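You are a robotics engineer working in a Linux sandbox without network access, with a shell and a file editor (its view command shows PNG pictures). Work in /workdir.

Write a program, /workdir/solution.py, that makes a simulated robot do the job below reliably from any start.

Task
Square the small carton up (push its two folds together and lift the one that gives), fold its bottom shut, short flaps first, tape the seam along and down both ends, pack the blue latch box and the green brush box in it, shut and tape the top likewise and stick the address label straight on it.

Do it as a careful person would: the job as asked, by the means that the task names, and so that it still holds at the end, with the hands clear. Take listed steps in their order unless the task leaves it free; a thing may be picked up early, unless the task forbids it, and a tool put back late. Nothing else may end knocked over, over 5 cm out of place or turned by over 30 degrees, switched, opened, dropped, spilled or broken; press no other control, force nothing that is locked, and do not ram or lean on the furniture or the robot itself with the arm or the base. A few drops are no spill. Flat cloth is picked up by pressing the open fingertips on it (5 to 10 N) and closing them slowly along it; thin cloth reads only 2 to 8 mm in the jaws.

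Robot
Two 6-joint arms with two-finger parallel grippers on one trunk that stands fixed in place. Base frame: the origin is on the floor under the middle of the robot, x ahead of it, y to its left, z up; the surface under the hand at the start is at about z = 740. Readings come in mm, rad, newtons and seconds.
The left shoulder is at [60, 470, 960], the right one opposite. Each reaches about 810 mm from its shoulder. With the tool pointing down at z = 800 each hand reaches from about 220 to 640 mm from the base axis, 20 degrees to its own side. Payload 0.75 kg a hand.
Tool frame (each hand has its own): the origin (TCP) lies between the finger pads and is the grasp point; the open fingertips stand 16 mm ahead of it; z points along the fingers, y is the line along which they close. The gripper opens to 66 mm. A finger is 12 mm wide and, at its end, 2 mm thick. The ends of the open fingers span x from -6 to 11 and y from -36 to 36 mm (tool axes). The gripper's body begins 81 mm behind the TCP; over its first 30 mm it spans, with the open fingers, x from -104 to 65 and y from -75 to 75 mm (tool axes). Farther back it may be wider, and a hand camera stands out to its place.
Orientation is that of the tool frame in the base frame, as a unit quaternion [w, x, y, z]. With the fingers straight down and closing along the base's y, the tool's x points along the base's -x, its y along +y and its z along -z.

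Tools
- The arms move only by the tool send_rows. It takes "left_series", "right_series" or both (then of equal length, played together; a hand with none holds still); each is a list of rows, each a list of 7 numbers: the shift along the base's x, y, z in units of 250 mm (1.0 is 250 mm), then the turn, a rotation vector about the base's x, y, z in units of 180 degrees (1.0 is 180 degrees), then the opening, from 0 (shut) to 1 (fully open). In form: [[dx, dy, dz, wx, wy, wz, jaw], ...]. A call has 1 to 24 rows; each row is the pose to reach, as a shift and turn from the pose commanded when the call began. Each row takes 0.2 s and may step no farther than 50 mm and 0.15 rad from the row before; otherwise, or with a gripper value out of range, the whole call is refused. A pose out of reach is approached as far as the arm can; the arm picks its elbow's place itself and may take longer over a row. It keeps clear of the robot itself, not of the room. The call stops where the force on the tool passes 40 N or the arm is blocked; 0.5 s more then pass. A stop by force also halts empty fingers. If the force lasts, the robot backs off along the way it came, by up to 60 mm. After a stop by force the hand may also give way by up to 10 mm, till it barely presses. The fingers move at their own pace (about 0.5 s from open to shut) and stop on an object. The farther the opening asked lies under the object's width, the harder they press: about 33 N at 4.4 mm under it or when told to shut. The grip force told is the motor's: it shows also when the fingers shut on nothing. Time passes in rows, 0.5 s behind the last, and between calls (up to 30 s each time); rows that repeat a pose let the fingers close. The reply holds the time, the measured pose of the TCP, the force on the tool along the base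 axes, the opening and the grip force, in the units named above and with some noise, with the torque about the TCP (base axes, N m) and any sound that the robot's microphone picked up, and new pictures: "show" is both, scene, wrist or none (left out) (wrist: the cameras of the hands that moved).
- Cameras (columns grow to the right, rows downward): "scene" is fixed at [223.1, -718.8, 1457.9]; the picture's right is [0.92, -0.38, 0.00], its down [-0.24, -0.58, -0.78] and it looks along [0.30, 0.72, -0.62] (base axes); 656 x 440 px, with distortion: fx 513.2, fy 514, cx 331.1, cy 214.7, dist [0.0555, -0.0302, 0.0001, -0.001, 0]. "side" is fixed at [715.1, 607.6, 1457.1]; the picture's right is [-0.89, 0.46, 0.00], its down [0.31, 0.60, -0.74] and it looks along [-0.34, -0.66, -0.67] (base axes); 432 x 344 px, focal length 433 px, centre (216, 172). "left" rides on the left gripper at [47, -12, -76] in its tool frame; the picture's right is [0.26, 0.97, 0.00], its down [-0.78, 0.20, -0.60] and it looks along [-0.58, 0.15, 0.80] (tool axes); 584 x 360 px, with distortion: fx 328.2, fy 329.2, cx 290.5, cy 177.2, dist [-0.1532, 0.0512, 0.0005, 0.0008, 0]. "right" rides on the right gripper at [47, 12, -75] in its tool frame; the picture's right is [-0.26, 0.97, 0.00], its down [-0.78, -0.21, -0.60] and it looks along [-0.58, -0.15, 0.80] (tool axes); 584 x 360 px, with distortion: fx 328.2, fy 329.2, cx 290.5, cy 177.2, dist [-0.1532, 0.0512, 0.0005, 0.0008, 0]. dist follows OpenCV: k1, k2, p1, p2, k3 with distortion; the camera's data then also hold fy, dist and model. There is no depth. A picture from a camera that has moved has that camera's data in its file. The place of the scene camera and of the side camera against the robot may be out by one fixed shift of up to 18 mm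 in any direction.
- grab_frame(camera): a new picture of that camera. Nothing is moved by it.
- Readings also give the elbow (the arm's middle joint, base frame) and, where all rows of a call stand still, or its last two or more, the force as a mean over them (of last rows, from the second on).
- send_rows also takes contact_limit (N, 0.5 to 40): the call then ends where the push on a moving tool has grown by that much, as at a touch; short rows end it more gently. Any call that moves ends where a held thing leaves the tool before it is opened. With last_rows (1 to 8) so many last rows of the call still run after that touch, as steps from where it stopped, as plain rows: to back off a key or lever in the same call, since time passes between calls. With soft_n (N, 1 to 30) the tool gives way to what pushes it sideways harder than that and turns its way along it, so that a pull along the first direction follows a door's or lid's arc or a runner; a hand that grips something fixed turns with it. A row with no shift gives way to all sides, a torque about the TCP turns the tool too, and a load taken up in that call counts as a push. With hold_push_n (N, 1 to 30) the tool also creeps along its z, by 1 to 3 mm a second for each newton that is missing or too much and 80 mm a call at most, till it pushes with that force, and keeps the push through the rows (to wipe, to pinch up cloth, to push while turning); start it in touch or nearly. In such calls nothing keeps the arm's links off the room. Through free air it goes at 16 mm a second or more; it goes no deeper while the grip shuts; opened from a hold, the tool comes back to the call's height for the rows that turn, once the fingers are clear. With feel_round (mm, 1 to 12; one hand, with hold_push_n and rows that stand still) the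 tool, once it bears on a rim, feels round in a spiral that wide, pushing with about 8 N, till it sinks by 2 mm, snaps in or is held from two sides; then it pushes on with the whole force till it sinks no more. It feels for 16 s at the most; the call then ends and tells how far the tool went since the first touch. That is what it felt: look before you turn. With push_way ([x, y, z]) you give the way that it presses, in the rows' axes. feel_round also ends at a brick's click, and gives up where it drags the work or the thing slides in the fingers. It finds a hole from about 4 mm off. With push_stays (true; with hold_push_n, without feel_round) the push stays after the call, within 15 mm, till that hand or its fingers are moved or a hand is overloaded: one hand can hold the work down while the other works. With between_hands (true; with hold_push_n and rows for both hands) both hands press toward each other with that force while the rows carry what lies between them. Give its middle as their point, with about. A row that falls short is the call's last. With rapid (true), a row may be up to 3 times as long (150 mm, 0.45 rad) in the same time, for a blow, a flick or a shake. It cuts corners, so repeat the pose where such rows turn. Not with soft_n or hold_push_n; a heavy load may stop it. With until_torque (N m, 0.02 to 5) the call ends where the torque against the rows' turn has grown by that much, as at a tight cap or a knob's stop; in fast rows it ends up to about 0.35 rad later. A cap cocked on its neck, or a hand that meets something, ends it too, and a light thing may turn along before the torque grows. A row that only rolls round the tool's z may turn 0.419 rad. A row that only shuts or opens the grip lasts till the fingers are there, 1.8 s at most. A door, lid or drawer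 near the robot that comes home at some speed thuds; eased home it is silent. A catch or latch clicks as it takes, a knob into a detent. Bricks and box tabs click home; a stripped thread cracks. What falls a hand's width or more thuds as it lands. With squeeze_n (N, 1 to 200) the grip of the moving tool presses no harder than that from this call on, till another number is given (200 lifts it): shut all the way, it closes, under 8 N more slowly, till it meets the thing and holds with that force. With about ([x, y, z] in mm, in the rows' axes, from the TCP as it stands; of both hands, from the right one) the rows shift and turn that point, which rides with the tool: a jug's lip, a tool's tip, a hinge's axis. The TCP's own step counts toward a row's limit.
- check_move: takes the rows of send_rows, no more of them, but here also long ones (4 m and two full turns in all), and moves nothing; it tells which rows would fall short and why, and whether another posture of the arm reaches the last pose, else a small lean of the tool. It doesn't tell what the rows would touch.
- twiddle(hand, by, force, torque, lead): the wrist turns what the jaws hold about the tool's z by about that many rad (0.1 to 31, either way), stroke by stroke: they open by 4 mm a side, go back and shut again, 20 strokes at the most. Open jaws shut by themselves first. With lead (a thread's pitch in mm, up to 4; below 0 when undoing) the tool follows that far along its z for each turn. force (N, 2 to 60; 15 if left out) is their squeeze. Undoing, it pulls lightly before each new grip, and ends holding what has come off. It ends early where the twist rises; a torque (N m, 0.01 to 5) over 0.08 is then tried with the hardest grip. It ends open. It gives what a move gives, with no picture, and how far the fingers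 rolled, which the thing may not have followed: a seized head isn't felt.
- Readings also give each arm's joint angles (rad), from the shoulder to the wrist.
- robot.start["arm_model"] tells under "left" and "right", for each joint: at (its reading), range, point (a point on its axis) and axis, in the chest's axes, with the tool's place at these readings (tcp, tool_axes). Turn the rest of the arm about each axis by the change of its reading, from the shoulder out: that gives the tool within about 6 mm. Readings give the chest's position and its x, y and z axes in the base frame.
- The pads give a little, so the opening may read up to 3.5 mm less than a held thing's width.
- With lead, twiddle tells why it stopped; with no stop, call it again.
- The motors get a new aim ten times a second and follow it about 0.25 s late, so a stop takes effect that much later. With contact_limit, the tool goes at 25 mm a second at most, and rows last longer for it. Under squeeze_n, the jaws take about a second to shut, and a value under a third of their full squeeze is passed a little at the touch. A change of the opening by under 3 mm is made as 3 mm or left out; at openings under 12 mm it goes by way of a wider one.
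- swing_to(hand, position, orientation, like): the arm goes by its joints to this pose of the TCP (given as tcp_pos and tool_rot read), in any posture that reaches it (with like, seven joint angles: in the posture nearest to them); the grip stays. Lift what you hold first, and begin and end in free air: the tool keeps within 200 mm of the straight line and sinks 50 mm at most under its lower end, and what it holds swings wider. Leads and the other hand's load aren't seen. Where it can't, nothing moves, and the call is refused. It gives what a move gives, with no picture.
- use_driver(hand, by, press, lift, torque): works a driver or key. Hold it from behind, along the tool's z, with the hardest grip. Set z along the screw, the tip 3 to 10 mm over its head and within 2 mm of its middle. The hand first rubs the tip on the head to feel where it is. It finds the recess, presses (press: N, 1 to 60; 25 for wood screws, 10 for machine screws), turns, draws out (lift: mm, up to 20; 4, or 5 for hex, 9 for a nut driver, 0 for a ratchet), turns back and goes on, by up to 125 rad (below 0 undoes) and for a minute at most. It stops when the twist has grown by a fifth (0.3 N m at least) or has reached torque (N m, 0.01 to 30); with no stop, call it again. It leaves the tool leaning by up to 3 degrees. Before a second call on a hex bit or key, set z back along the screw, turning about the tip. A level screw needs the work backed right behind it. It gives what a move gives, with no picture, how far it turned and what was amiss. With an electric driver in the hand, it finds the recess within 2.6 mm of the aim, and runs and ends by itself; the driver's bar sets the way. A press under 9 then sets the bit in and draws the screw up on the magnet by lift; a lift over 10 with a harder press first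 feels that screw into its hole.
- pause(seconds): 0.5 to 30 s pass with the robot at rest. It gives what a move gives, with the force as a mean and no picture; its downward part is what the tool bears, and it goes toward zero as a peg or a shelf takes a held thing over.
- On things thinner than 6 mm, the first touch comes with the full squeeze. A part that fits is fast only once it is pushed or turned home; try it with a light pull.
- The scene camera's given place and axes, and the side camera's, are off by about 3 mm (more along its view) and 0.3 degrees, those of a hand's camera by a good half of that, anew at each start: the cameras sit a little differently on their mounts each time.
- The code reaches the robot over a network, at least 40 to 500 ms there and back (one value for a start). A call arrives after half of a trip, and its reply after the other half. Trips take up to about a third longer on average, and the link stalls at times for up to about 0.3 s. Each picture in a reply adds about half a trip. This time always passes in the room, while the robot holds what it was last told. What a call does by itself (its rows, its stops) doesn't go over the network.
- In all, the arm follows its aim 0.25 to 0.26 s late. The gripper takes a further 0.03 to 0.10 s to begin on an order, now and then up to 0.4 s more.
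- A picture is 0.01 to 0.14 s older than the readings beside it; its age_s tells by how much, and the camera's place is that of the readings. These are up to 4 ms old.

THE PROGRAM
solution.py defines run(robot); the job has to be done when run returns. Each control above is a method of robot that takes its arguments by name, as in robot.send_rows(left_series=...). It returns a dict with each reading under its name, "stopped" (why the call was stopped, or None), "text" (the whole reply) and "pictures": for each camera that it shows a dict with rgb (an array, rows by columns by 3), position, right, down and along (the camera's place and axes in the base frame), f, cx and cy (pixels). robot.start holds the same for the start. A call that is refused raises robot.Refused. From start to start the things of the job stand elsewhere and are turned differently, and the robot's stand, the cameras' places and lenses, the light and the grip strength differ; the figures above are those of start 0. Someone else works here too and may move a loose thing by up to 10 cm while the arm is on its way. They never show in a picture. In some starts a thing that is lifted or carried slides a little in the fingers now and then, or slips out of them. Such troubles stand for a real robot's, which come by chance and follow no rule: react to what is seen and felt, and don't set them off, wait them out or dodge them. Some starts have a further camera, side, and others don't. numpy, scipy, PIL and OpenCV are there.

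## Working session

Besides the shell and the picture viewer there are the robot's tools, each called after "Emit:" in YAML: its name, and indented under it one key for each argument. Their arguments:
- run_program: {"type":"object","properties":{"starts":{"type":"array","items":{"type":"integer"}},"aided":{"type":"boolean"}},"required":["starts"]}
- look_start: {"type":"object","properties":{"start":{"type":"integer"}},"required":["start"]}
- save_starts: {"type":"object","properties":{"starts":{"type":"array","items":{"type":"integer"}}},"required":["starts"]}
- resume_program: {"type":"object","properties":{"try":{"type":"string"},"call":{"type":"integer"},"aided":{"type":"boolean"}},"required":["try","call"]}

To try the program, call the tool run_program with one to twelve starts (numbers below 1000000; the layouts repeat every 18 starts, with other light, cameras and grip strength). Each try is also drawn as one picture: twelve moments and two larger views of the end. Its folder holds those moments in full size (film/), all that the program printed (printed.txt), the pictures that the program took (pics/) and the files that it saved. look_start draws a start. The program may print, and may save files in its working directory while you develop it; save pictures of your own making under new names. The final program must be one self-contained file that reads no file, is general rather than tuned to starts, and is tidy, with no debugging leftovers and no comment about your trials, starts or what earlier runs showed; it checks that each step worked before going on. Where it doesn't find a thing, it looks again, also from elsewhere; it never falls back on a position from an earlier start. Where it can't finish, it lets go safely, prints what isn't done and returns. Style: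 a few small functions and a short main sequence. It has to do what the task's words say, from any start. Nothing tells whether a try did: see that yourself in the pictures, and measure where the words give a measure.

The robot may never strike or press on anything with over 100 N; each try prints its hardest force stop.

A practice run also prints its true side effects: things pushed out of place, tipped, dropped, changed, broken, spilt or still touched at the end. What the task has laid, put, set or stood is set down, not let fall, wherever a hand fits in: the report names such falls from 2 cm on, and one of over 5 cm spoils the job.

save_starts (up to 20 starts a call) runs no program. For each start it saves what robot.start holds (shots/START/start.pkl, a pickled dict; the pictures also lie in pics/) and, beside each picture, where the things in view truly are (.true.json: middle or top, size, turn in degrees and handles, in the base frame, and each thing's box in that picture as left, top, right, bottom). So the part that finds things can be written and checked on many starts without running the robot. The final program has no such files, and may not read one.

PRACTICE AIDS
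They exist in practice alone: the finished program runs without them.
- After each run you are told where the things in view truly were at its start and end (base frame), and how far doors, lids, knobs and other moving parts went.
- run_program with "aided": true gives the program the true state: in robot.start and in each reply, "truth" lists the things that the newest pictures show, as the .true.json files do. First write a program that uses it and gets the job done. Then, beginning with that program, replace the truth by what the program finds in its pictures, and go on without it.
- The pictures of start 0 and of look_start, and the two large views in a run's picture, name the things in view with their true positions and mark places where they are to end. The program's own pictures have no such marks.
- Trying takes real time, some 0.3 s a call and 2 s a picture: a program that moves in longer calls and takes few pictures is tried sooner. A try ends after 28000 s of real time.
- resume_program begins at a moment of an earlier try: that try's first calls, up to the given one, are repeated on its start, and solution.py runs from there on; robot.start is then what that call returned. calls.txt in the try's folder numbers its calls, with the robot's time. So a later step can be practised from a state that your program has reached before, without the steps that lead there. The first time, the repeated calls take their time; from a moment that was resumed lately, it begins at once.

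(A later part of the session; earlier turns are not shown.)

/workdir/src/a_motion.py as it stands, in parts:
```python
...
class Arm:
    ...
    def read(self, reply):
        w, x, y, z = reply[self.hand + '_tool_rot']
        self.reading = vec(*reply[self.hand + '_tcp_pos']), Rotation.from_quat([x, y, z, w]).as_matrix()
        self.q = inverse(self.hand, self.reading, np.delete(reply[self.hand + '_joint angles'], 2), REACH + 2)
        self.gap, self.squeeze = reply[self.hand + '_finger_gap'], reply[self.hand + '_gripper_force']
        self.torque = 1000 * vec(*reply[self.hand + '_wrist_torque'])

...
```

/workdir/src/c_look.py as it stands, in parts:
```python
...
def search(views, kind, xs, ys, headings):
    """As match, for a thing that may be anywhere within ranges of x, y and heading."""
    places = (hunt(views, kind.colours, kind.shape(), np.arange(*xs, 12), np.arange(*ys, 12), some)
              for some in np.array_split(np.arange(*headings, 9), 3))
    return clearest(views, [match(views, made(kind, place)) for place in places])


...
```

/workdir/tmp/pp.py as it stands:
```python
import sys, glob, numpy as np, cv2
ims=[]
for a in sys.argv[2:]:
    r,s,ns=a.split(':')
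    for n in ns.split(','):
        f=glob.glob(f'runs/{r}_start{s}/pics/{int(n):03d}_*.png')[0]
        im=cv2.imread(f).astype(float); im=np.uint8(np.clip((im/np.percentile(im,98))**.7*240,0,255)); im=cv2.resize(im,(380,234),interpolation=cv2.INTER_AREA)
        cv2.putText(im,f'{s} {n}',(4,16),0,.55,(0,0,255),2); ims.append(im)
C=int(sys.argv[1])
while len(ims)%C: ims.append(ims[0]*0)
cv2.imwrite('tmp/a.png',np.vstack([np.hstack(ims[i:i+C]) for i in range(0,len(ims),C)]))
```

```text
truly, at the start (base frame, mm): small carton middle [417.0, -164.0, 742.0], turned -89.0 degrees; blue latch box middle [308.0, 44.0, 760.0], turned 72.0 degrees; small carton inside top [373.0, -166.0, 818.0], turned -89.0 degrees; green brush box middle [350.0, 192.0, 756.0], turned -92.0 degrees; address label middle [544.0, 39.0, 815.0], turned -84.0 degrees; small carton left bottom flap middle [332.0, -131.0, 748.0], turned to 0.0 degrees (shut 90.0, open 0.0); small carton front bottom flap middle [329.0, -167.0, 742.0], turned to 0.0 degrees (shut 90.0, open 0.0); small carton left wall middle [417.0, -129.0, 748.0], turned to 2.0 degrees (shut 90.0, open 0.0); small carton back bottom flap middle [332.0, -317.0, 751.0], turned to 0.0 degrees (shut 90.0, open 0.0); small carton back wall middle [421.0, -314.0, 751.0], turned to 178.0 degrees (shut 90.0, open 0.0); small carton right bottom flap middle [337.0, -352.0, 744.0], turned to -0.0 degrees (shut 90.0, open 0.0); small carton left top flap middle [501.0, -127.0, 748.0], turned to 0.0 degrees (shut 90.0, open 0.0); small carton right wall middle [422.0, -350.0, 744.0], turned to 2.0 degrees (shut 90.0, open 0.0); small carton front top flap middle [506.0, -162.0, 742.0], turned to 0.0 degrees (shut 90.0, open 0.0); small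 carton back top flap middle [510.0, -312.0, 751.0], turned to 0.0 degrees (shut 90.0, open 0.0); small carton right top flap middle [507.0, -347.0, 744.0], turned to -0.0 degrees (shut 90.0, open 0.0)
truly, at the end (base frame, mm): small carton middle [295.0, -182.0, 793.0], turned 137.0 degrees; blue latch box middle [364.0, -101.0, 767.0], turned 46.0 degrees; small carton inside top [348.0, -126.0, 748.0], turned 137.0 degrees; green brush box middle [316.0, -148.0, 763.0], turned 47.0 degrees; address label middle [371.0, -98.0, 845.0], turned -133.0 degrees; small carton front top flap middle [322.0, -154.0, 843.0], turned to 90.1 degrees (shut 90.0, open 0.0); small carton left top flap middle [399.0, -175.0, 838.0], turned to 91.6 degrees (shut 90.0, open 0.0); small carton left wall middle [427.0, -201.0, 792.0], turned to 87.8 degrees (shut 90.0, open 0.0); small carton back top flap middle [371.0, -94.0, 843.0], turned to 90.4 degrees (shut 90.0, open 0.0); yellow tape gun middle [425.0, -559.0, 769.0], turned 12.0 degrees; small carton left bottom flap middle [399.0, -176.0, 746.0], turned to 89.7 degrees (shut 90.0, open 0.0); small carton right top flap middle [293.0, -72.0, 837.0], turned to 93.8 degrees (shut 90.0, open 0.0); small carton front bottom flap middle [321.0, -154.0, 742.0], turned to 89.9 degrees (shut 90.0, open 0.0); small carton back wall middle [397.0, -66.0, 792.0], turned to 92.2 degrees (shut 90.0, open 0.0); small carton back bottom flap middle [370.0, -94.0, 742.0], turned to 89.9 degrees (shut 90.0, open 0.0); small carton right wall middle [265.0, -47.0, 792.0], turned to 87.8 degrees (shut 90.0, open 0.0)
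truly, parts that move: small carton left bottom flap turns from 90 (shut) to 0 (open) degrees: 0 at the start, 0 to 164.4 on the way, 89.7 at the end; small carton front bottom flap turns from 90 (shut) to 0 (open) degrees: 0 at the start, -67.1 to 90.5 on the way, 89.9 at the end; small carton left wall turns from 90 (shut) to 0 (open) degrees: 2 at the start, 2 to 135 on the way, 87.8 at the end; small carton back bottom flap turns from 90 (shut) to 0 (open) degrees: 0 at the start, -68.3 to 90.4 on the way, 89.9 at the end; small carton back wall turns from 90 (shut) to 0 (open) degrees: 178 at the start, 45 to 178 on the way, 92.2 at the end; small carton right bottom flap turns from 90 (shut) to 0 (open) degrees: -0 at the start, -4.5 to 160.5 on the way, 89.7 at the end; small carton left top flap turns from 90 (shut) to 0 (open) degrees: 0 at the start, 0 to 159.5 on the way, 91.6 at the end; small carton right wall turns from 90 (shut) to 0 (open) degrees: 2 at the start, 2 to 135 on the way, 87.8 at the end
FAILED make room : the green box has slipped out of the left hand
solution.py:2028: UserWarning: Optimal rotation is not uniquely or poorly defined for the given sets of vectors.
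  R = Rotation.align_vectors(P - P.mean(0), A - A.mean(0))[0].as_matrix()
DONE

start 200: the program ran to its end; ended at 1609 s after 560 calls; force stops 0; side effects: none; picture: runs/064_start200/film.png
truly, at the start (base frame, mm): small carton middle [437.0, -281.0, 742.0], turned -90.0 degrees; blue latch box middle [279.0, -82.0, 760.0], turned -36.0 degrees; small carton inside top [393.0, -281.0, 818.0], turned -90.0 degrees; green brush box middle [351.0, 115.0, 756.0], turned 119.0 degrees; address label middle [537.0, -43.0, 815.0], turned -59.0 degrees; small carton front bottom flap middle [349.0, -281.0, 742.0], turned to 0.0 degrees (shut 90.0, open 0.0); small carton back bottom flap middle [349.0, -431.0, 751.0], turned to 0.0 degrees (shut 90.0, open 0.0); small carton left bottom flap middle [352.0, -246.0, 748.0], turned to 0.0 degrees (shut 90.0, open 0.0); small carton back wall middle [438.0, -431.0, 751.0], turned to 178.0 degrees (shut 90.0, open 0.0); small carton left wall middle [437.0, -246.0, 748.0], turned to 2.0 degrees (shut 90.0, open 0.0); label feeder middle [559.0, -30.0, 777.0], turned -59.0 degrees; small carton front top flap middle [526.0, -280.0, 742.0], turned to 0.0 degrees (shut 90.0, open 0.0); small carton left top flap middle [522.0, -245.0, 748.0], turned to 0.0 degrees (shut 90.0, open 0.0); small carton back top flap middle [527.0, -430.0, 751.0], turned to 0.0 degrees (shut 90.0, open 0.0)
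truly, at the end (base frame, mm): small carton middle [284.0, 5.0, 792.0], turned 142.0 degrees; blue latch box middle [347.0, 95.0, 767.0], turned 52.0 degrees; small carton inside top [332.0, 65.0, 748.0], turned 142.0 degrees; green brush box middle [300.0, 46.0, 762.0], turned -127.0 degrees; address label middle [303.0, 45.0, 845.0], turned 52.0 degrees; small carton right top flap middle [272.0, 114.0, 838.0], turned to 92.2 degrees (shut 90.0, open 0.0); small carton back top flap middle [351.0, 99.0, 843.0], turned to 90.0 degrees (shut 90.0, open 0.0); small carton right wall middle [241.0, 136.0, 792.0], turned to 87.5 degrees (shut 90.0, open 0.0); small carton back wall middle [374.0, 129.0, 792.0], turned to 92.5 degrees (shut 90.0, open 0.0); small carton front top flap middle [308.0, 35.0, 843.0], turned to 90.3 degrees (shut 90.0, open 0.0); small carton back bottom flap middle [351.0, 99.0, 742.0], turned to 90.0 degrees (shut 90.0, open 0.0); small carton left top flap middle [386.0, 20.0, 837.0], turned to 93.9 degrees (shut 90.0, open 0.0); small carton front bottom flap middle [308.0, 35.0, 742.0], turned to 90.0 degrees (shut 90.0, open 0.0); small carton left wall middle [417.0, -2.0, 792.0], turned to 87.5 degrees (shut 90.0, open 0.0); yellow tape gun middle [485.0, -712.0, 769.0], turned 37.0 degrees; small carton left bottom flap middle [386.0, 20.0, 745.0], turned to 89.7 degrees (shut 90.0, open 0.0)
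truly, parts that move: small carton front bottom flap turns from 90 (shut) to 0 (open) degrees: 0 at the start, -65.4 to 90.5 on the way, 90 at the end; small carton back bottom flap turns from 90 (shut) to 0 (open) degrees: 0 at the start, -71.4 to 90.4 on the way, 90 at the end; small carton left bottom flap turns from 90 (shut) to 0 (open) degrees: 0 at the start, 0 to 162.8 on the way, 89.7 at the end; small carton back wall turns from 90 (shut) to 0 (open) degrees: 178 at the start, 45 to 178 on the way, 92.5 at the end; small carton left wall turns from 90 (shut) to 0 (open) degrees: 2 at the start, 2 to 135 on the way, 87.5 at the end; small carton front top flap turns from 90 (shut) to 0 (open) degrees: 0 at the start, -68.3 to 90.4 on the way, 90.3 at the end; small carton left top flap turns from 90 (shut) to 0 (open) degrees: 0 at the start, 0 to 161.4 on the way, 93.9 at the end; small carton back top flap turns from 90 (shut) to 0 (open) degrees: 0 at the start, -66.7 to 90.4 on the way, 90 at the end
DONE

start 205: the program ran to its end; ended at 1455 s after 550 calls; force stops 0; side effects: none; picture: runs/064_start205/film.png
truly, at the start (base frame, mm): small carton middle [344.0, -228.0, 742.0], turned -85.0 degrees; blue latch box middle [321.0, -30.0, 760.0], turned 138.0 degrees; small carton inside top [300.0, -232.0, 818.0], turned -85.0 degrees; green brush box middle [317.0, 107.0, 756.0], turned 147.0 degrees; address label middle [446.0, 72.0, 815.0], turned -103.0 degrees; label feeder middle [472.0, 67.0, 777.0], turned -103.0 degrees; small carton back wall middle [356.0, -377.0, 751.0], turned to 178.0 degrees (shut 90.0, open 0.0); small carton left wall middle [341.0, -193.0, 748.0], turned to 2.0 degrees (shut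 90.0, open 0.0); small carton back top flap middle [445.0, -370.0, 751.0], turned to 0.0 degrees (shut 90.0, open 0.0); small carton back bottom flap middle [268.0, -385.0, 751.0], turned to 0.0 degrees (shut 90.0, open 0.0); small carton front top flap middle [433.0, -221.0, 742.0], turned to 0.0 degrees (shut 90.0, open 0.0); small carton left top flap middle [426.0, -186.0, 748.0], turned to 0.0 degrees (shut 90.0, open 0.0); small carton front bottom flap middle [256.0, -235.0, 742.0], turned to 0.0 degrees (shut 90.0, open 0.0); small carton left bottom flap middle [257.0, -200.0, 748.0], turned to 0.0 degrees (shut 90.0, open 0.0); small carton right wall middle [359.0, -413.0, 744.0], turned to 2.0 degrees (shut 90.0, open 0.0); small carton right bottom flap middle [274.0, -419.0, 744.0], turned to -0.0 degrees (shut 90.0, open 0.0)
truly, at the end (base frame, mm): small carton middle [288.0, -198.0, 793.0], turned 142.0 degrees; blue latch box middle [352.0, -102.0, 767.0], turned -131.0 degrees; small carton inside top [335.0, -138.0, 748.0], turned 142.0 degrees; green brush box middle [308.0, -158.0, 762.0], turned -128.0 degrees; address label middle [358.0, -109.0, 845.0], turned -128.0 degrees; small carton front top flap middle [311.0, -168.0, 843.0], turned to 90.1 degrees (shut 90.0, open 0.0); small carton left top flap middle [390.0, -182.0, 836.0], turned to 94.6 degrees (shut 90.0, open 0.0); small carton left wall middle [421.0, -204.0, 792.0], turned to 88.0 degrees (shut 90.0, open 0.0); small carton back top flap middle [354.0, -104.0, 843.0], turned to 90.4 degrees (shut 90.0, open 0.0); small carton right top flap middle [275.0, -90.0, 838.0], turned to 91.8 degrees (shut 90.0, open 0.0); small carton front bottom flap middle [311.0, -168.0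, 742.0], turned to 89.9 degrees (shut 90.0, open 0.0); small carton left bottom flap middle [390.0, -182.0, 746.0], turned to 89.7 degrees (shut 90.0, open 0.0); yellow tape gun middle [417.0, -592.0, 769.0], turned 20.0 degrees; small carton back wall middle [378.0, -74.0, 792.0], turned to 92.0 degrees (shut 90.0, open 0.0); small carton right wall middle [244.0, -68.0, 792.0], turned to 88.0 degrees (shut 90.0, open 0.0); small carton back bottom flap middle [354.0, -104.0, 742.0], turned to 89.9 degrees (shut 90.0, open 0.0)
truly, parts that move: small carton back wall turns from 90 (shut) to 0 (open) degrees: 178 at the start, 45 to 178 on the way, 92 at the end; small carton left wall turns from 90 (shut) to 0 (open) degrees: 2 at the start, 2 to 135 on the way, 88 at the end; small carton back top flap turns from 90 (shut) to 0 (open) degrees: 0 at the start, -68 to 90.4 on the way, 90.4 at the end; small carton back bottom flap turns from 90 (shut) to 0 (open) degrees: 0 at the start, -68.2 to 90.4 on the way, 89.9 at the end; small carton front top flap turns from 90 (shut) to 0 (open) degrees: 0 at the start, -69.1 to 90.5 on the way, 90.1 at the end; small carton left top flap turns from 90 (shut) to 0 (open) degrees: 0 at the start, 0 to 163 on the way, 94.6 at the end; small carton front bottom flap turns from 90 (shut) to 0 (open) degrees: 0 at the start, -67.3 to 90.5 on the way, 89.9 at the end; small carton left bottom flap turns from 90 (shut) to 0 (open) degrees: 0 at the start, 0 to 165.9 on the way, 89.7 at the end
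solution.py:2028: UserWarning: Optimal rotation is not uniquely or poorly defined for the given sets of vectors.
  R = Rotation.align_vectors(P - P.mean(0), A - A.mean(0))[0].as_matrix()
DONE

start 210: the program ran to its end; ended at 1458 s after 553 calls; force stops 0; side effects: none; picture: runs/064_start210/film.png
truly, at the start (base frame, mm): small carton middle [417.0, -164.0, 742.0], turned -89.0 degrees; blue latch box middle [308.0, 44.0, 760.0], turned 72.0 degrees; small carton inside top [373.0, -166.0, 818.0], turned -89.0 degrees; green brush box middle [350.0, 192.0, 756.0], turned -92.0 degrees; address label middle [544.0, 39.0, 815.0], turned -84.0 degrees; small carton left bottom flap middle [332.0, -131.0, 748.0], turned to 0.0 degrees (shut 90.0, open 0.0); small carton front bottom flap middle [329.0, -167.0, 742.0], turned to 0.0 degrees (shut 90.0, open 0.0); small carton left wall middle [417.0, -129.0, 748.0], turned to 2.0 degrees (shut 90.0, open 0.0); small carton back bottom flap middle [332.0, -317.0, 751.0], turned to 0.0 degrees (shut 90.0, open 0.0); small carton back wall middle [421.0, -314.0, 751.0], turned to 178.0 degrees (shut 90.0, open 0.0); small carton left top flap middle [501.0, -127.0, 748.0], turned to 0.0 degrees (shut 90.0, open 0.0); small carton front top flap middle [506.0, -162.0, 742.0], turned to 0.0 degrees (shut 90.0, open 0.0); small carton right bottom flap middle [337.0, -352.0, 744.0], turned to -0.0 degrees (shut 90.0, open 0.0); small carton right wall middle [422.0, -350.0, 744.0], turned to 2.0 degrees (shut 90.0, open 0.0); small carton back top flap middle [510.0, -312.0, 751.0], turned to 0.0 degrees (shut 90.0, open 0.0); label feeder middle [570.0, 42.0, 777.0], turned -84.0 degrees
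truly, at the end (base frame, mm): small carton middle [297.0, -190.0, 793.0], turned 136.0 degrees; blue latch box middle [371.0, -105.0, 767.0], turned -137.0 degrees; small carton inside top [351.0, -135.0, 748.0], turned 136.0 degrees; green brush box middle [321.0, -156.0, 763.0], turned -136.0 degrees; address label middle [376.0, -107.0, 845.0], turned -133.0 degrees; small carton front top flap middle [324.0, -163.0, 843.0], turned to 90.2 degrees (shut 90.0, open 0.0); small carton left top flap middle [400.0, -185.0, 835.0], turned to 95.7 degrees (shut 90.0, open 0.0); small carton left wall middle [428.0, -211.0, 793.0], turned to 87.5 degrees (shut 90.0, open 0.0); small carton back top flap middle [373.0, -103.0, 843.0], turned to 90.4 degrees (shut 90.0, open 0.0); yellow tape gun middle [422.0, -556.0, 769.0], turned 11.0 degrees; small carton left bottom flap middle [400.0, -185.0, 746.0], turned to 89.7 degrees (shut 90.0, open 0.0); small carton front bottom flap middle [324.0, -163.0, 742.0], turned to 89.9 degrees (shut 90.0, open 0.0); small carton back wall middle [400.0, -76.0, 792.0], turned to 92.5 degrees (shut 90.0, open 0.0); small carton back bottom flap middle [373.0, -103.0, 742.0], turned to 89.9 degrees (shut 90.0, open 0.0)
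truly, parts that move: small carton left bottom flap turns from 90 (shut) to 0 (open) degrees: 0 at the start, 0 to 164.7 on the way, 89.7 at the end; small carton front bottom flap turns from 90 (shut) to 0 (open) degrees: 0 at the start, -67.3 to 90.5 on the way, 89.9 at the end; small carton left wall turns from 90 (shut) to 0 (open) degrees: 2 at the start, 2 to 135 on the way, 87.5 at the end; small carton back bottom flap turns from 90 (shut) to 0 (open) degrees: 0 at the start, -68.6 to 90.4 on the way, 89.9 at the end; small carton back wall turns from 90 (shut) to 0 (open) degrees: 178 at the start, 45 to 178 on the way, 92.5 at the end; small carton left top flap turns from 90 (shut) to 0 (open) degrees: 0 at the start, 0 to 165.8 on the way, 95.7 at the end; small carton front top flap turns from 90 (shut) to 0 (open) degrees: 0 at the start, -66.7 to 90.4 on the way, 90.2 at the end; small carton right bottom flap turns from 90 (shut) to 0 (open) degrees: -0 at the start, -3.8 to 164.6 on the way, 89.7 at the end
DONE
```

```bash
cd /workdir; cp solution.py tmp/practice_064.py; cp tmp/final_v1.py solution.py; sed -n '/== mark 1 /,$p' runs/064_start145/log.txt | cut -c1-190 | sed 's/ w2 b\[.*//' | head -90; echo; grep -n -B4 -A3 "STOP" runs/064_start192/log.txt | grep -B4 -A3 "force" | cut -c1-170
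```

```text
== mark 1 call 56 make room
#57 186s t approach:838 L(334 169 829) e(-2 0 -1) F(-2 0 0) g66
   SEE blue box guess (357 155 145) -> [355.9 154.7 145.4]  True 0.95 259 ('true', [360.0, 152.0, 760.0], 55.0, 0)
#59 188s m take_box:1324 L(356 155 791) e(0 1 -2) F(1 -1 -1) g66
#62 193s m take_box:1326 L(356 156 757) e(0 1 -1) F(-2 1 -1) g66
#63 195s g take_box:1327 L(355 155 757) e(-1 0 -1) F(-1 1 -1) g0
FAILED make room : the blue box is not in the fingers
#64 196s m let_go:1969 L(355 155 757) e(-1 0 -1) F(-1 0 0) g0 R(312 -365 1000) e(-1 1 0) F(-1 0 0) g66
#65 198s g let_go:1972 L(356 155 757) e(0 0 -1) F(-1 1 -1) g12
#66 200s m let_go:1973 L(349 160 845) e(0 0 -2) F(0 1 -2) g12
#67 203s t let_go:1974 L(309 370 998) e(-1 0 -2) F(0 -1 0) g66
#68 205s g let_go:1972 R(312 -365 1000) e(-1 1 0) F(-1 -1 0) g66
#69 207s m let_go:1973 R(305 -369 1087) e(-1 0 -2) F(-2 0 -3) g66 w? b[? 0 ? 0] t[? ? ? 0] c(395 -162 752) h17 z[0.82, 0.32, -0.48]
#70 210s t let_go:1974 R(310 -369 997) e(0 1 -3) F(2 1 -2) g66
#71 219s t look:764 L(356 156 894) e(-1 0 -2) F(0 -1 -1) g66
   SEE blue box guess (356 155 145) -> [355.9 154.7 145.4]  False -0.74 0 ('true', [424.0, 149.0, 760.0], 47.0, 0)
   SEE blue box guess (416 155 138) -> [420.5 153.2 137.5]  True 0.93 357 ('true', [424.0, 149.0, 760.0], 47.0, 0)
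#73 225s t approach:838 L(414 159 831) e(1 -1 -2) F(4 -3 1) g66
   SEE blue box guess (421 153 137) -> [420.1 153.  137.1]  True 0.98 231 ('true', [424.0, 149.0, 760.0], 47.0, 0)
  #77 STOP row 6 (left hand): the force on the tool passed its limit at 40 N (the readings
  #78 STOP row 5 (left hand): the force on the tool passed its limit at 40 N (the readings
  #79 STOP row 7 (left hand): the force on the tool passed its limit at 40 N (the readings
FAILED make room : an arm is blocked
#80 235s m let_go:1969 L(421 155 814) e(0 0 0) F(-1 -1 3) g66 R(310 -369 998) e(0 1 -2) F(1 1 0) g66
#81 236s g let_go:1972 L(420 155 814) e(0 0 0) F(1 -1 3) g66
#82 239s m let_go:1973 L(420 154 902) e(0 -1 -2) F(4 -4 2) g66
#83 242s t let_go:1974 L(308 368 997) e(-2 -2 -3) F(1 0 0) g66
#84 243s g let_go:1972 R(310 -369 998) e(0 1 -2) F(0 1 1) g66
#85 246s m let_go:1973 R(303 -372 1087) e(-1 1 -2) F(-1 -1 -1) g66 w? b[? 0 ? 0] t[? ? ? 0] c(395 -162 752) h17 z[0.82, 0.32, -0.48]
#86 248s t let_go:1974 R(308 -370 996) e(-2 0 -4) F(-2 -1 -1) g66
#87 257s t look:764 L(420 152 894) e(-1 -2 -2) F(3 -3 0) g66
   SEE blue box guess (420 153 137) -> [421.1 153.  137.5]  True 0.97 280 ('true', [424.0, 149.0, 760.0], 47.0, 0)
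#89 263s t approach:838 L(414 160 830) e(0 0 -3) F(-2 3 -1) g66
   SEE blue box guess (421 153 137) -> [419.7 153.6 137. ]  True 0.98 231 ('true', [424.0, 149.0, 760.0], 47.0, 0)
  #93 STOP row 6 (left hand): the force on the tool passed its limit at 40 N (the readings
  #94 STOP row 4 (left hand): the force on the tool passed its limit at 40 N (the readings
#95 272s m take_box:1324 L(422 154 814) e(3 0 21) F(-11 9 26) g66
  #97 STOP row 3 (left hand): the force on the tool passed its limit at 58 N (the readings
  #99 STOP row 3 (left hand): the force on the tool passed its limit at 42 N (the readings
  #101 STOP row 3 (left hand): the force on the tool passed its limit at 62 N (the readings
  #102 STOP row 4 (left hand): the force on the tool passed its limit at 52 N (the readings
  #103 STOP row 5 (left hand): the force on the tool passed its limit at 50 N (the readings
FAILED make room : an arm is blocked
#104 284s m let_go:1969 L(425 152 815) e(0 0 0) F(-2 0 3) g66 R(309 -370 998) e(-1 0 -2) F(-1 -1 0) g66
#105 285s g let_go:1972 L(425 152 815) e(0 0 0) F(-2 0 3) g66
#106 288s m let_go:1973 L(423 154 900) e(0 1 -5) F(3 -3 -1) g66
#107 291s t let_go:1974 L(310 369 998) e(0 -1 -2) F(2 0 1) g66
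#108 293s g let_go:1972 R(309 -370 998) e(-1 0 -2) F(1 0 0) g66
#109 295s m let_go:1973 R(301 -373 1087) e(-2 0 -3) F(0 0 -1) g66 w? b[? 0 ? 0] t[? ? ? 0] c(395 -162 752) h17 z[0.82, 0.32, -0.48]
#110 297s t let_go:1974 R(308 -371 996) e(-2 -1 -4) F(-1 1 -2) g66
#111 305s t look:764 L(421 153 893) e(1 -1 -3) F(3 -3 0) g66
   SEE blue box guess (420 154 137) -> [420.9 153.1 137.5]  True 0.96 280 ('true', [424.0, 149.0, 760.0], 47.0, 0)
#113 311s t approach:838 L(414 161 830) e(1 1 -3) F(0 1 -1) g66
   SEE blue box guess (421 153 137) -> [420.4 152.8 137.2]  True 0.98 217 ('true', [424.0, 149.0, 760.0], 47.0, 0)
  #118 STOP row 5 (left hand): the force on the tool passed its limit at 40 N (the readings
  #119 STOP row 5 (left hand): the force on the tool passed its limit at 40 N (the readings
#120 321s m take_box:1324 L(422 153 814) e(1 1 21) F(-15 12 28) g66
  #122 STOP row 3 (left hand): the force on the tool passed its limit at 44 N (the readings
  #123 STOP row 4 (left hand): the force on the tool passed its limit at 40 N (the readings
  #125 STOP row 3 (left hand): the force on the tool passed its limit at 48 N (the readings
  #127 STOP row 3 (left hand): the force on the tool passed its limit at 53 N (the readings
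  #128 STOP row 4 (left hand): the force on the tool passed its limit at 52 N (the readings
  #129 STOP row 5 (left hand): the force on the tool passed its limit at 42 N (the readings
FAILED make room : an arm is blocked
#130 335s m let_go:1969 L(424 152 815) e(0 0 0) F(-1 -1 2) g66 R(309 -371 998) e(-1 -1 -2) F(0 0 0) g66
#131 337s g let_go:1972 L(424 152 815) e(0 0 0) F(0 -1 2) g66
#132 339s m let_go:1973 L(423 153 901) e(0 1 -4) F(0 1 -1) g66
#133 342s t let_go:1974 L(309 370 996) e(-1 0 -4) F(-2 0 -2) g66
#134 344s g let_go:1972 R(309 -371 998) e(-1 -1 -2) F(0 0 0) g66
#135 346s m let_go:1973 R(303 -375 1086) e(0 -2 -3) F(2 1 1) g66 w? b[? 0 ? 0] t[? ? ? 0] c(395 -162 752) h17 z[0.82, 0.32, -0.48]
#136 348s t let_go:1974 R(310 -372 996) e(0 -2 -4) F(2 0 -1) g66

200-#271 740s m roll:1751 R(192 84 1041) e(-4 2 -10) F(-1 10 -2) g22 w88 b[95 93 90 90] t[0 0 -1 3] c(370 -104 866) h136 z-1
201-#272 742s m roll:1751 R(193 83 1032) e(-5 2 -13) F(-3 8 -3) g22 w88 b[95 93 90 90] t[0 0 -1 3] c(370 -104 866) h136 z-1
202-#273 744s m roll:1751 R(196 84 1026) e(-8 3 0) F(-6 7 -5) g23 w88 b[95 93 90 90] t[0 0 0 1] c(372 -105 866) h137 z-1
203-#274 747s m roll:1751 R(195 92 1009) e(6 -3 11) F(0 -9 -4) g23 w88 b[95 93 90 90] t[0 0 0 1] c(372 -105 866) h137 z-1
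204:  #275 STOP row 5 (right hand): the force on the tool passed its limit at 40 N (the reading
205-#276 751s m roll:1751 R(210 77 1017) e(5 -2 -1) F(0 -5 -8) g23 w88 b[95 93 90 90] t[0 0 0 1] c(390 -114 866) h146 z-1
206-#277 754s m roll:1751 R(232 57 1038) e(7 -2 -3) F(0 11 -2) g23 w88 b[95 93 90 90] t[0 0 0 1] c(392 -116 866) h146 z-1
207-#278 756s m roll:1751 R(245 42 1053) e(6 -2 1) F(-1 -1 -6) g23 w88 b[95 93 90 90] t[0 0 0 1] c(393 -117 866) h145 z-1
```

View /workdir/runs/064_start145/film.png

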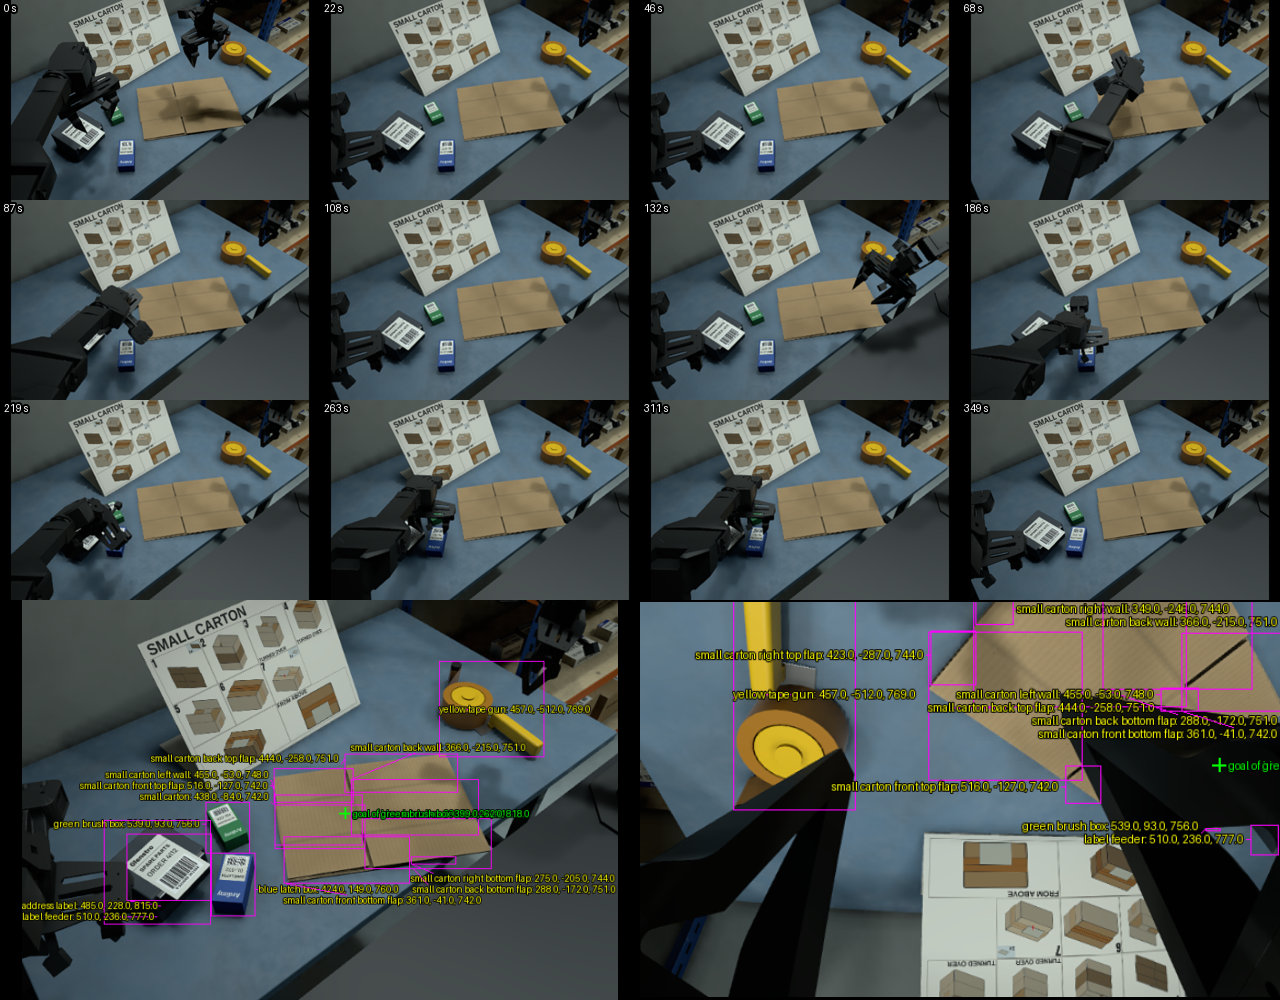

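```bash
cd /workdir; cat > tmp/show.py <<'E'
import sys,re,glob
src=''.join(open(f).read()+'\n\n' for f in sorted(glob.glob('/workdir/src/[a-f]_*.py')))
for n in sys.argv[1:]:
    m=re.search(r'^(def|class) %s\b.*?(?=^\S)'%n,src+'\nX',re.S|re.M) or re.search(r'^%s\b.*?$'%n,src,re.M)
    print(m.group(0).rstrip() if m else 'NONE '+n); print()
E
python3 tmp/show.py hull FINGER Thing take_box approach best make_room; grep -n "^def " src/d_plan.py src/e_job.py src/c_look.py | cut -d: -f3 | cut -c5- | tr '\n' ' '; grep -n "FEEDER\|feeder" src/*.py; python3 tmp/pp.py 3 064:145:$(ls runs/064_start145/pics | grep left.png | tail -7 | head -3 | cut -c1-3 | tr '\n' ',' | sed 's/,$//')
```

```text
def hull(pose, gap):
    """Points on the outside of a hand."""
    fingers = [(x, side * (gap / 2 + 2 + 26 * t), TIP - 97 * t)
               for t in (0, .2, .4, .7) for x in (-6 - 19 * t, 11 + 19 * t) for side in (1, -1)]
    return pose[0] + np.vstack([fingers, BODY]) @ pose[1].T

FINGER = np.vstack([grid((-6, 11), (0, 2), [TIP]), grid((-36, 30), (0, 30), [-72])])

class Thing:
    """An upright block: its middle, the heading of its length, and half its length, width and height."""

    def __init__(self, centre, heading, half=(0, 0, 0), kind=None, angles=()):
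        self.centre, self.heading, self.half, self.kind, self.angles = vec(*centre), heading, vec(*half), kind, vec(*angles)
        self.along, self.across = flat(heading), flat(heading - 90)
        self.axes = np.array([self.along, self.across, Z])
        self.place = vec(*centre[:2], heading)

    def to(self, place):
        """The same thing at another x, y and heading."""
        return Thing((*place[:2], self.centre[2]), place[2], self.half, self.kind, self.angles)

    def at(self, along, across=0., up=0.):
        return self.centre + vec(along, across, up) @ self.axes

    def local(self, points):
        return (points - self.centre) @ self.axes.T

    def block(self, centre, half):
        return Thing(self.at(*centre), self.heading, half)

    def points(self, n=2):
        return self.centre + grid(*(np.linspace(-h, h, k) for h, k in zip(self.half, (n, n, 2)))) @ self.axes

    def distance(self, points):
        out = np.abs(self.local(points)) - self.half
        return (np.linalg.norm(np.maximum(out, 0), axis=-1) + np.minimum(out.max(axis=-1), 0)).min()

def take_box(b, kind):
    """Lifts a box with the left hand; gives it headed as it is held, and the hand's lean."""
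    def hover(box):
        grips.append(plan_grip(b, box))
        return hover_pose(*grips[-1])

    grips = []
    if b.tries:
        locate(b, ['left'], b.found[kind.name])
    check(b.found[CARTON].kind is LYING or b.things[CARTON].distance(b.found[kind.name].centre) > 0, f'the {kind.name} is out of reach')
    box = approach(b, 'left', b.found[kind.name], hover)
    planned, lean = grips[-1]
    box = box.to((*box.centre[:2], nearest(box.heading, planned.heading)))
    b.move({'left': box_pose(box, lean, 35)}, 20)
    b.trim('left')
    b.move({'left': box_pose(box, lean)}, 12)
    check(2 * box.half[2] - 6 < b.grip('left', 0) < 2 * box.half[1] + 3, f'the {kind.name} is not in the fingers')
    note(b, box)
    b.take_up('left', kind.name)
    b.shift({'left': 60 * Z}, 15)
    return box, lean

def approach(b, hand, thing, hover, jaw=1):
    """Brings a hand to its pose over a thing and makes sure that the thing still lies there; if not, it follows."""
    for within in (6, 9, 12, 15):
        b.travel({hand: hover(thing)}, {hand: jaw})
        b.trim(hand)
        views = apart(b, [snap(b, hand)], thing.kind)
        shown, seen = match(views, thing)
        if seen and np.abs(shown.place - thing.place).max() < within:
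            return note(b, shown)
        if not seen and agreement(views, thing.kind.colours, solids_of(thing))[0] > 0.9:
            return thing
        shown, seen = recognise(views, thing)
        b.shift({hand: 60 * Z})
        thing = locate(b, [hand], shown if seen else thing)
    raise Failed(f'the {thing.kind.name} does not stay where it is seen')

def best(options, margins, enough):
    """The first option with margins of at least enough, or else the one whose least margin is largest."""
    choice, top = None, -np.inf
    for option in options:
        least = enough
        for margin in margins(option):
            least = min(least, margin)
            if least <= top:
                break
        else:
            choice, top = option, least
            if top >= enough:
                break
    return choice, top

def make_room(b):
    """Chooses where to work, and moves the boxes out of the way."""
    b.work, b.packing = plan_work(b)
    traffic = traffic_of(b)
    for kind in sorted(SEATS, key=lambda kind: -b.found[kind.name].centre[1]):
        if min(parking_margins(b, *plan_grip(b, b.found[kind.name]), traffic)) < 12:
            park(b, *take_box(b, kind))
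    b.home('left')

stop_pose(carton, out=0., up=0.) fold_pose(carton, angle, out=0., up=0., lean=15) bend_pose(carton, angle, along, up=0.) pinch_pose(carton, out=0., pitch=0.) hang_pose(carton, up=0.) carry_pose(carton, up=0.) splay_pose(carton, hand, bend, up=0.) hold_pose(carton, up=0., skew=0.) crease_pose(carton, hand, inside, up, gap=SPAN) push_pose(carton, hand, bend, radius=55.) roof_pose(carton, up=0.) side_pose(carton, up=0., out=0.) rest_pose(gun, up=0., ahead=0.) handle_pose(gun, side, rise=0., up=0.) dangle_pose(gun, side) flex(torque, squeeze) prying(pitch, along, down, grip=GRIP) tape_pose(carton, along, up, pitch, lead=0., grip=GRIP) wall_margins(b, carton, pitch, grip=GRIP) end_of(carton, hand, skew) clamp_pose(carton, hand, level, roll, lean, out=0., yaw=0.) box_pose(box, lean=LEAN, up=0., cant=0.) hover_pose(box, lean) seat(carton, kind) slide_pose(carton, up=0.) label_pose(point, heading, pitch) peel_pose(label, pitch, along, up) lay_pose(carton, hand, along, up) dab_pose(carton, hand, along, up=0.) best(options, margins, enough) around(thing, offsets) bent(carton, *angles) squaring_poses(carton) splaying_poses(carton) closing_poses(carton) turning_poses(carton) packing_poses(carton) labelling_poses(carton, hand) working_poses(carton, hand) upright(carton) footprint(carton) swept(carton) plan_work(b) squaring_margins(b, carton) plan_squaring(b, carton) plan_sliding(b, carton, goal) plan_grip(b, box) traffic_of(b) parking_margins(b, spot, lean, traffic) plan_parking(b, box, lean) plan_label(b) peeling_room(b, carton, pitch) plan_labelling(b, carton, hand, pitch) take_box(b, kind) set_box(b, lean, height, spot, cant=0.) park(b, box, lean) make_room(b) packed(b, kind) centre_box(b, box, kind) pack(b, kind) drag(b) keep_level(b, level, finger=FOLD_FINGER,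 within=0.7) raise_fold(b, carton, higher) bend_walls(b, carton) square_up(b) carton_of(b) stand_up(b) splay(b, place) crease(b, carton, hand, skew=0.) fold_short_flaps(b, carton, place) fold_long_flaps(b) shut(b) free_side(b, poses) topple_gun(b, gun) turn_gun_over(b, gun) right_gun(b) take_gun(b) hold_gun(b, grip) gauge_gun(b, carton) put_back(b, hand) tidy_gun(b) roll(b, carton, way, along=0., down=0., speed=4) hold_down(b, pose, jaw) start_tape(b, carton, skew) draw_tape(b, carton) cut_tape(b, carton, along, top) tape_shows(b, hand, carton) is_taped(b) tape(b) turn_over(b) make_way(b, carton, hand, pitch) peel_label(b, hand, pitch) stick_label(b) let_go(b) look_poses(b, hand, target, distance, leans, sides) snap(b, hand) side_toward(hand, target, way) look(b, hands, target, distance, lean=0, side=0, slack=30) note(b, thing) apart(b, views, kind) match(views, guess) clearest(views, finds) search(views, kind, xs, ys, headings) recognise(views, guess) locate(b, hands, guess) approach(b, hand, thing, hover, jaw=1) find_gun(b) calibration_views(b, hand, carton) calibrate(b, views, guess) sweep(b) survey(b) src/c_look.py:42:        b.things.update(label=bounds(thing), feeder=thing.block((26, 0, -38), (60, 61, 38)))
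src/d_plan.py:354:        return (b.room(option[0], pose, 46, [LABEL.name, 'feeder', CARTON]) for pose in poses)
src/e_job.py:607:    """Pinches the label's free end and peels it off the feeder."""
```

View /workdir/tmp/a.png

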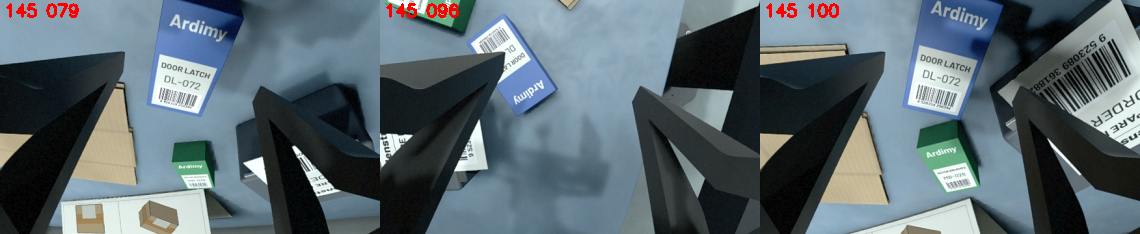

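```bash
cd /workdir; python3 tmp/show.py plan_grip box_pose hover_pose LEAN BODY SEATS BLUE GREEN tool aimed parking_margins plan_parking set_box park packed centre_box pack traffic_of slide_pose make_way let_go note locate ease; grep -n "def trim" -A16 src/a_motion.py; grep -n "def travel" -A22 src/a_motion.py
```

```text
def plan_grip(b, box):
    """The box headed to the end toward which the hand leans, and how far it leans."""
    def margins(grip):
        return (b.room('left', pose, SPAN, [box.kind.name]) for pose in (box_pose(*grip), box_pose(*grip, 60), hover_pose(*grip)))

    return best([(box.to(box.place + (0, 0, flip)), lean) for lean in (LEAN, 0, -12, 24, -24, 36, -36, 45) for flip in (0, 180)], margins, 8)[0]

def box_pose(box, lean=LEAN, up=0., cant=0.):
    """The left hand on a box, its body leaned along the box; cant tips both across, about the box's lower edge."""
    pose = tip(box.at(0, 0, 18 - box.half[2]), leaning(box.along, lean, box.across))
    return moved(swung(pose, box.at(0, np.sign(cant) * box.half[1], -box.half[2]), rot(box.along, cant)), up * Z)

def hover_pose(box, lean):
    """Drawn back from a box so that the camera has all of it in view."""
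    p, R = box_pose(box, lean)
    return p + R @ (10, 0, -75), R

LEAN = 12                                                # of the hand that packs a box

BODY = np.vstack([grid((-25, 25), range(-75, 76, 25), (-81, -111)), grid((-104, -78, -52), (-25, 25), (-81, -125)),

SEATS = {BLUE: 35, GREEN: -35}                           # across the carton; the short flaps swing past the boxes' ends

BLUE = Kind('blue box', 'blue/table tan', plain(95, 50, TABLE, TABLE + 40), TABLE + 20, 240)

GREEN = Kind('green box', 'green/table tan', plain(85, 45, TABLE, TABLE + 32), TABLE + 16, 240)

NONE tool

NONE aimed

def parking_margins(b, spot, lean, traffic):
    """What is there now counts for more than what may pass later."""
    corners, own = spot.points(5), [CARTON, spot.kind.name]
    yield min(corners[:, 0].min() - b.front, b.edge - corners[:, 1].max()) + 12
    yield 4 * (min(b.clearance(corners + up * Z, own) for up in (0, 35, 70)) - 8)
    yield 8 + spot.distance(traffic) / 2
    opened = bounds(bent(b.packing, 90, -45, 0, -45, 0))
    for pose in (box_pose(spot, *p) for p in ((LEAN, 0), (LEAN, 120), (lean, 0))):
        yield min(4 * (b.room('left', pose, SPAN, own) - 8), opened.distance(hull(pose, SPAN)))

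def plan_parking(b, box, lean):
    """The nearest place for a box that is out of the way and from which it can be packed."""
    spots = grid(range(b.front + 25, 640, 15), range(-40, b.edge - 20, 15), range(0, 360, 30)) - box.place
    spots[:, 2] = nearest(spots[:, 2], 0, 360)
    traffic = traffic_of(b)
    return best(around(box, spots), lambda spot: parking_margins(b, spot, lean, traffic), 20)[0]

def set_box(b, lean, height, spot, cant=0.):
    """Lowers the box from a height onto a spot, lets go of it and comes up again."""
    def over(up):
        return {'left': box_pose(spot, lean, up, cant)}

    arm = b.left
    b.travel(over(height))
    b.move(over(0.6 * height))
    b.trim('left')
    b.move(over(12), 15)
    b.move(over(-1), 4)
    check(arm.gap > 2 * spot.half[2] - 6 and arm.miss[2] < 20, f'the {spot.kind.name} has not got to its place')
    b.release('left', (arm.gap + 7) / SPAN)
    b.move(over(25), 8)
    b.move(over(height), 20)
    note(b, spot)

def park(b, box, lean):
    set_box(b, lean, 70, plan_parking(b, box, lean))

def packed(b, kind):
    """Looks into the carton; gives the box if it lies there."""
    carton, colour = b.found[CARTON], kind.colours.split('/')[0]
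    inside = kind._replace(colours=colour + ' table white/tan orange', shape=lambda: kind.shape() + 2 * BOARD * Z)
    spot = seat(carton, kind)[0]
    views = look(b, ['left'], spot.centre, 330)
    box, seen = recognise(views, made(inside, spot.place))
    if seen and agreement(views, colour + '/tan', solids_of(box))[0] > 0.6 and carton.distance(box.points()) < 0:
        return box
    return None

def centre_box(b, box, kind):
    """Slides a packed box along the floor to the middle, out of the way of the short flaps."""
    def over(along, up):
        return {'left': box_pose(spot.block((along, aside, 0), spot.half), LEAN, up, cant)}

    spot, cant = seat(b.found[CARTON], kind)
    off, aside = np.clip(spot.local(box.centre)[:2], (-20, -4), (20, 4))
    jaw = (2 * spot.half[1] + 12) / SPAN
    b.travel(over(off / 2, 185), {'left': jaw})
    b.move(over(off / 2, 110))
    b.trim('left')
    b.move(over(off / 2, 2), 12)
    b.grip('left', 0)
    b.move(over(-off / 2, 2), 3)
    b.grip('left', jaw)
    b.move(over(-off / 2, 185), 15)

def pack(b, kind):
    carton = b.found[CARTON]
    b.home('right')
    if not (b.tries and packed(b, kind)):
        box, lean = take_box(b, kind)
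        if lean != LEAN:
            park(b, box, lean)
            box, lean = take_box(b, kind)
        set_box(b, lean, 185, *seat(carton, kind))
    for _ in range(3):
        box = packed(b, kind)
        check(box, f'the {kind.name} does not lie in the carton')
        if np.abs(carton.local(box.points())[:, 0]).max() < 54:
            break
        centre_box(b, box, kind)
    b.things.pop(kind.name, None)

def traffic_of(b):
    """Points, low over the table, that the hands and the carton have yet to pass."""
    poses, points = [*working_poses(b.work, 'left'), *packing_poses(b.packing)], [footprint(b.work), footprint(b.packing)]
    carton = b.found[CARTON]
    if carton.kind is LYING:
        squaring, _ = plan_squaring(b, carton)
        poses += squaring_poses(squaring)
        points += [swept(squaring), bounds(carton).points(12)]
    points = np.vstack(points + [hull(pose, gap) for _, pose, gap in poses])
    return points[points[:, 2] < 830]

def slide_pose(carton, up=0.):
    """The right hand's open fingertips on the middle of the shut carton."""
    return tip(carton.at(0, 0, TOP + up), leaning(-carton.across, 15, carton.along))

def make_way(b, carton, hand, pitch):
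    """Slides the shut carton under the right fingertips, if it stands in the way of the hand that takes the label."""
    for _ in range(2):
        if peeling_room(b, carton, pitch) > 12:
            break
        goal = plan_labelling(b, carton, hand, pitch)
        b.home('left')
        b.travel({'right': slide_pose(carton, 50)}, {'right': 1})
        b.move({'right': slide_pose(carton)}, 8, push={'right': -9 * Z})
        b.move({'right': moved(slide_pose(goal), 9 * flat(bearing(goal.centre - carton.centre)))}, 6)
        b.shift({'right': 50 * Z}, 10, push={'right': 0 * Z})
        carton = locate(b, HANDS, goal)
    return carton

def let_go(b):
    """Stops pushing, sets down what the hands hold and takes them clear."""
    b.shift({h: 0 * Z for h in HANDS}, push={h: 0 * Z for h in HANDS})
    for hand, arm in b.arm.items():
        if not arm.holds:
            b.release(hand, min(1, (arm.gap + 12) / SPAN))
            b.move({hand: moved(arm.goal, 50 * Z - 40 * arm.goal[1][:, 2])}, 15, push={hand: 0 * Z})
            b.home(hand)
    for hand, arm in b.arm.items():
        if arm.holds:
            put_back(b, hand)
            b.home(hand)

def note(b, thing):
    """Enters a thing as found, and among the obstacles."""
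    b.found[thing.kind.name] = thing
    if thing.kind is LEAFLET:
        b.things.update({f'leaflet {i}': thing.block((0, -11 * i, 22 + 44 * i), (210, 97 - 11 * i, 22)) for i in range(6)})
    elif thing.kind is LABEL:
        b.things.update(label=bounds(thing), feeder=thing.block((26, 0, -38), (60, 61, 38)))
    else:
        b.things[thing.kind.name] = bounds(thing)
    return thing

def locate(b, hands, guess):
    """Looks for a thing near a guess, from elsewhere too if need be."""
    target = vec(*bounds(note(b, guess)).centre[:2], guess.centre[2])
    for farther, lean, side in ((0, 0, 0), (80, 15, 40), (140, 15, -40)):
        views = look(b, hands, target, guess.kind.distance + farther, lean + 30 * (len(hands) - 1), side)
        thing, seen = recognise(apart(b, views, guess.kind), guess) if views else (guess, False)
        if seen:
            return note(b, thing)
    raise Failed(f'the {guess.kind.name} is not to be seen as it should be')

def ease(hand, pose):
    """How far, in about mm, a pose lies from the end of the arm's reach, its joints' limits and a straight wrist."""
    q = inverse(hand, pose)
    reach = np.linalg.norm(pose[0] - HAND * pose[1][:, 2] - SHOULDER[hand])
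    return min(REACH - reach, reach - 185, 150 * (q - LOW).min(), 150 * (HIGH - q).min(), 150 * (q[4] - 0.25))

432:    def trim(self, *hands):
433-        """In free air: brings the hands onto their goals; what a second attempt leaves is learned as sag."""
434-        for gain in (0, 0.6, 0.6):
435-            off = [self.arm[h] for h in hands if np.linalg.norm(self.arm[h].miss) > 2]
436-            if not off:
437-                return
438-            aims = {arm.hand: arm.aim[None] for arm in off}
439-            for arm in off:
440-                arm.sag = np.clip(arm.sag + gain * (arm.aim - arm.q - arm.offset), -0.03, 0.03)
441-                arm.aim = arm.q + arm.offset
442-            self.play(aims)
443-
444-    def home(self, *hands):
445-        self.travel({h: tip(vec(310, 370 * SIDE[h], 1000), tilt(-25 * SIDE[h], 10)) for h in hands}, {h: 1 for h in hands})
418:    def travel(self, goals, jaws=None):
419-        """Takes hands through free air to poses, by their joints."""
420-        for hand in goals:
421-            self.arm[hand].sag *= 0.5
422-        self.settle_strays(goals)
423-        for _ in range(3):
424-            paths = {h: self.route(h, pose) for h, pose in goals.items()}
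425-            times = np.linspace(0, 1, max(map(len, paths.values())))[1:]
426-            joints = {h: np.column_stack([np.interp(times, np.linspace(0, 1, len(p)), q) for q in p.T]) for h, p in paths.items()}
427-            self.play(joints, jaws, {h: np.zeros(3) for h in goals})
428-            if not self.settle_strays(goals):
429-                return
430-        raise Failed('an arm does not get where it is sent')
431-
432-    def trim(self, *hands):
433-        """In free air: brings the hands onto their goals; what a second attempt leaves is learned as sag."""
434-        for gain in (0, 0.6, 0.6):
435-            off = [self.arm[h] for h in hands if np.linalg.norm(self.arm[h].miss) > 2]
436-            if not off:
437-                return
438-            aims = {arm.hand: arm.aim[None] for arm in off}
439-            for arm in off:
440-                arm.sag = np.clip(arm.sag + gain * (arm.aim - arm.q - arm.offset), -0.03, 0.03)
```

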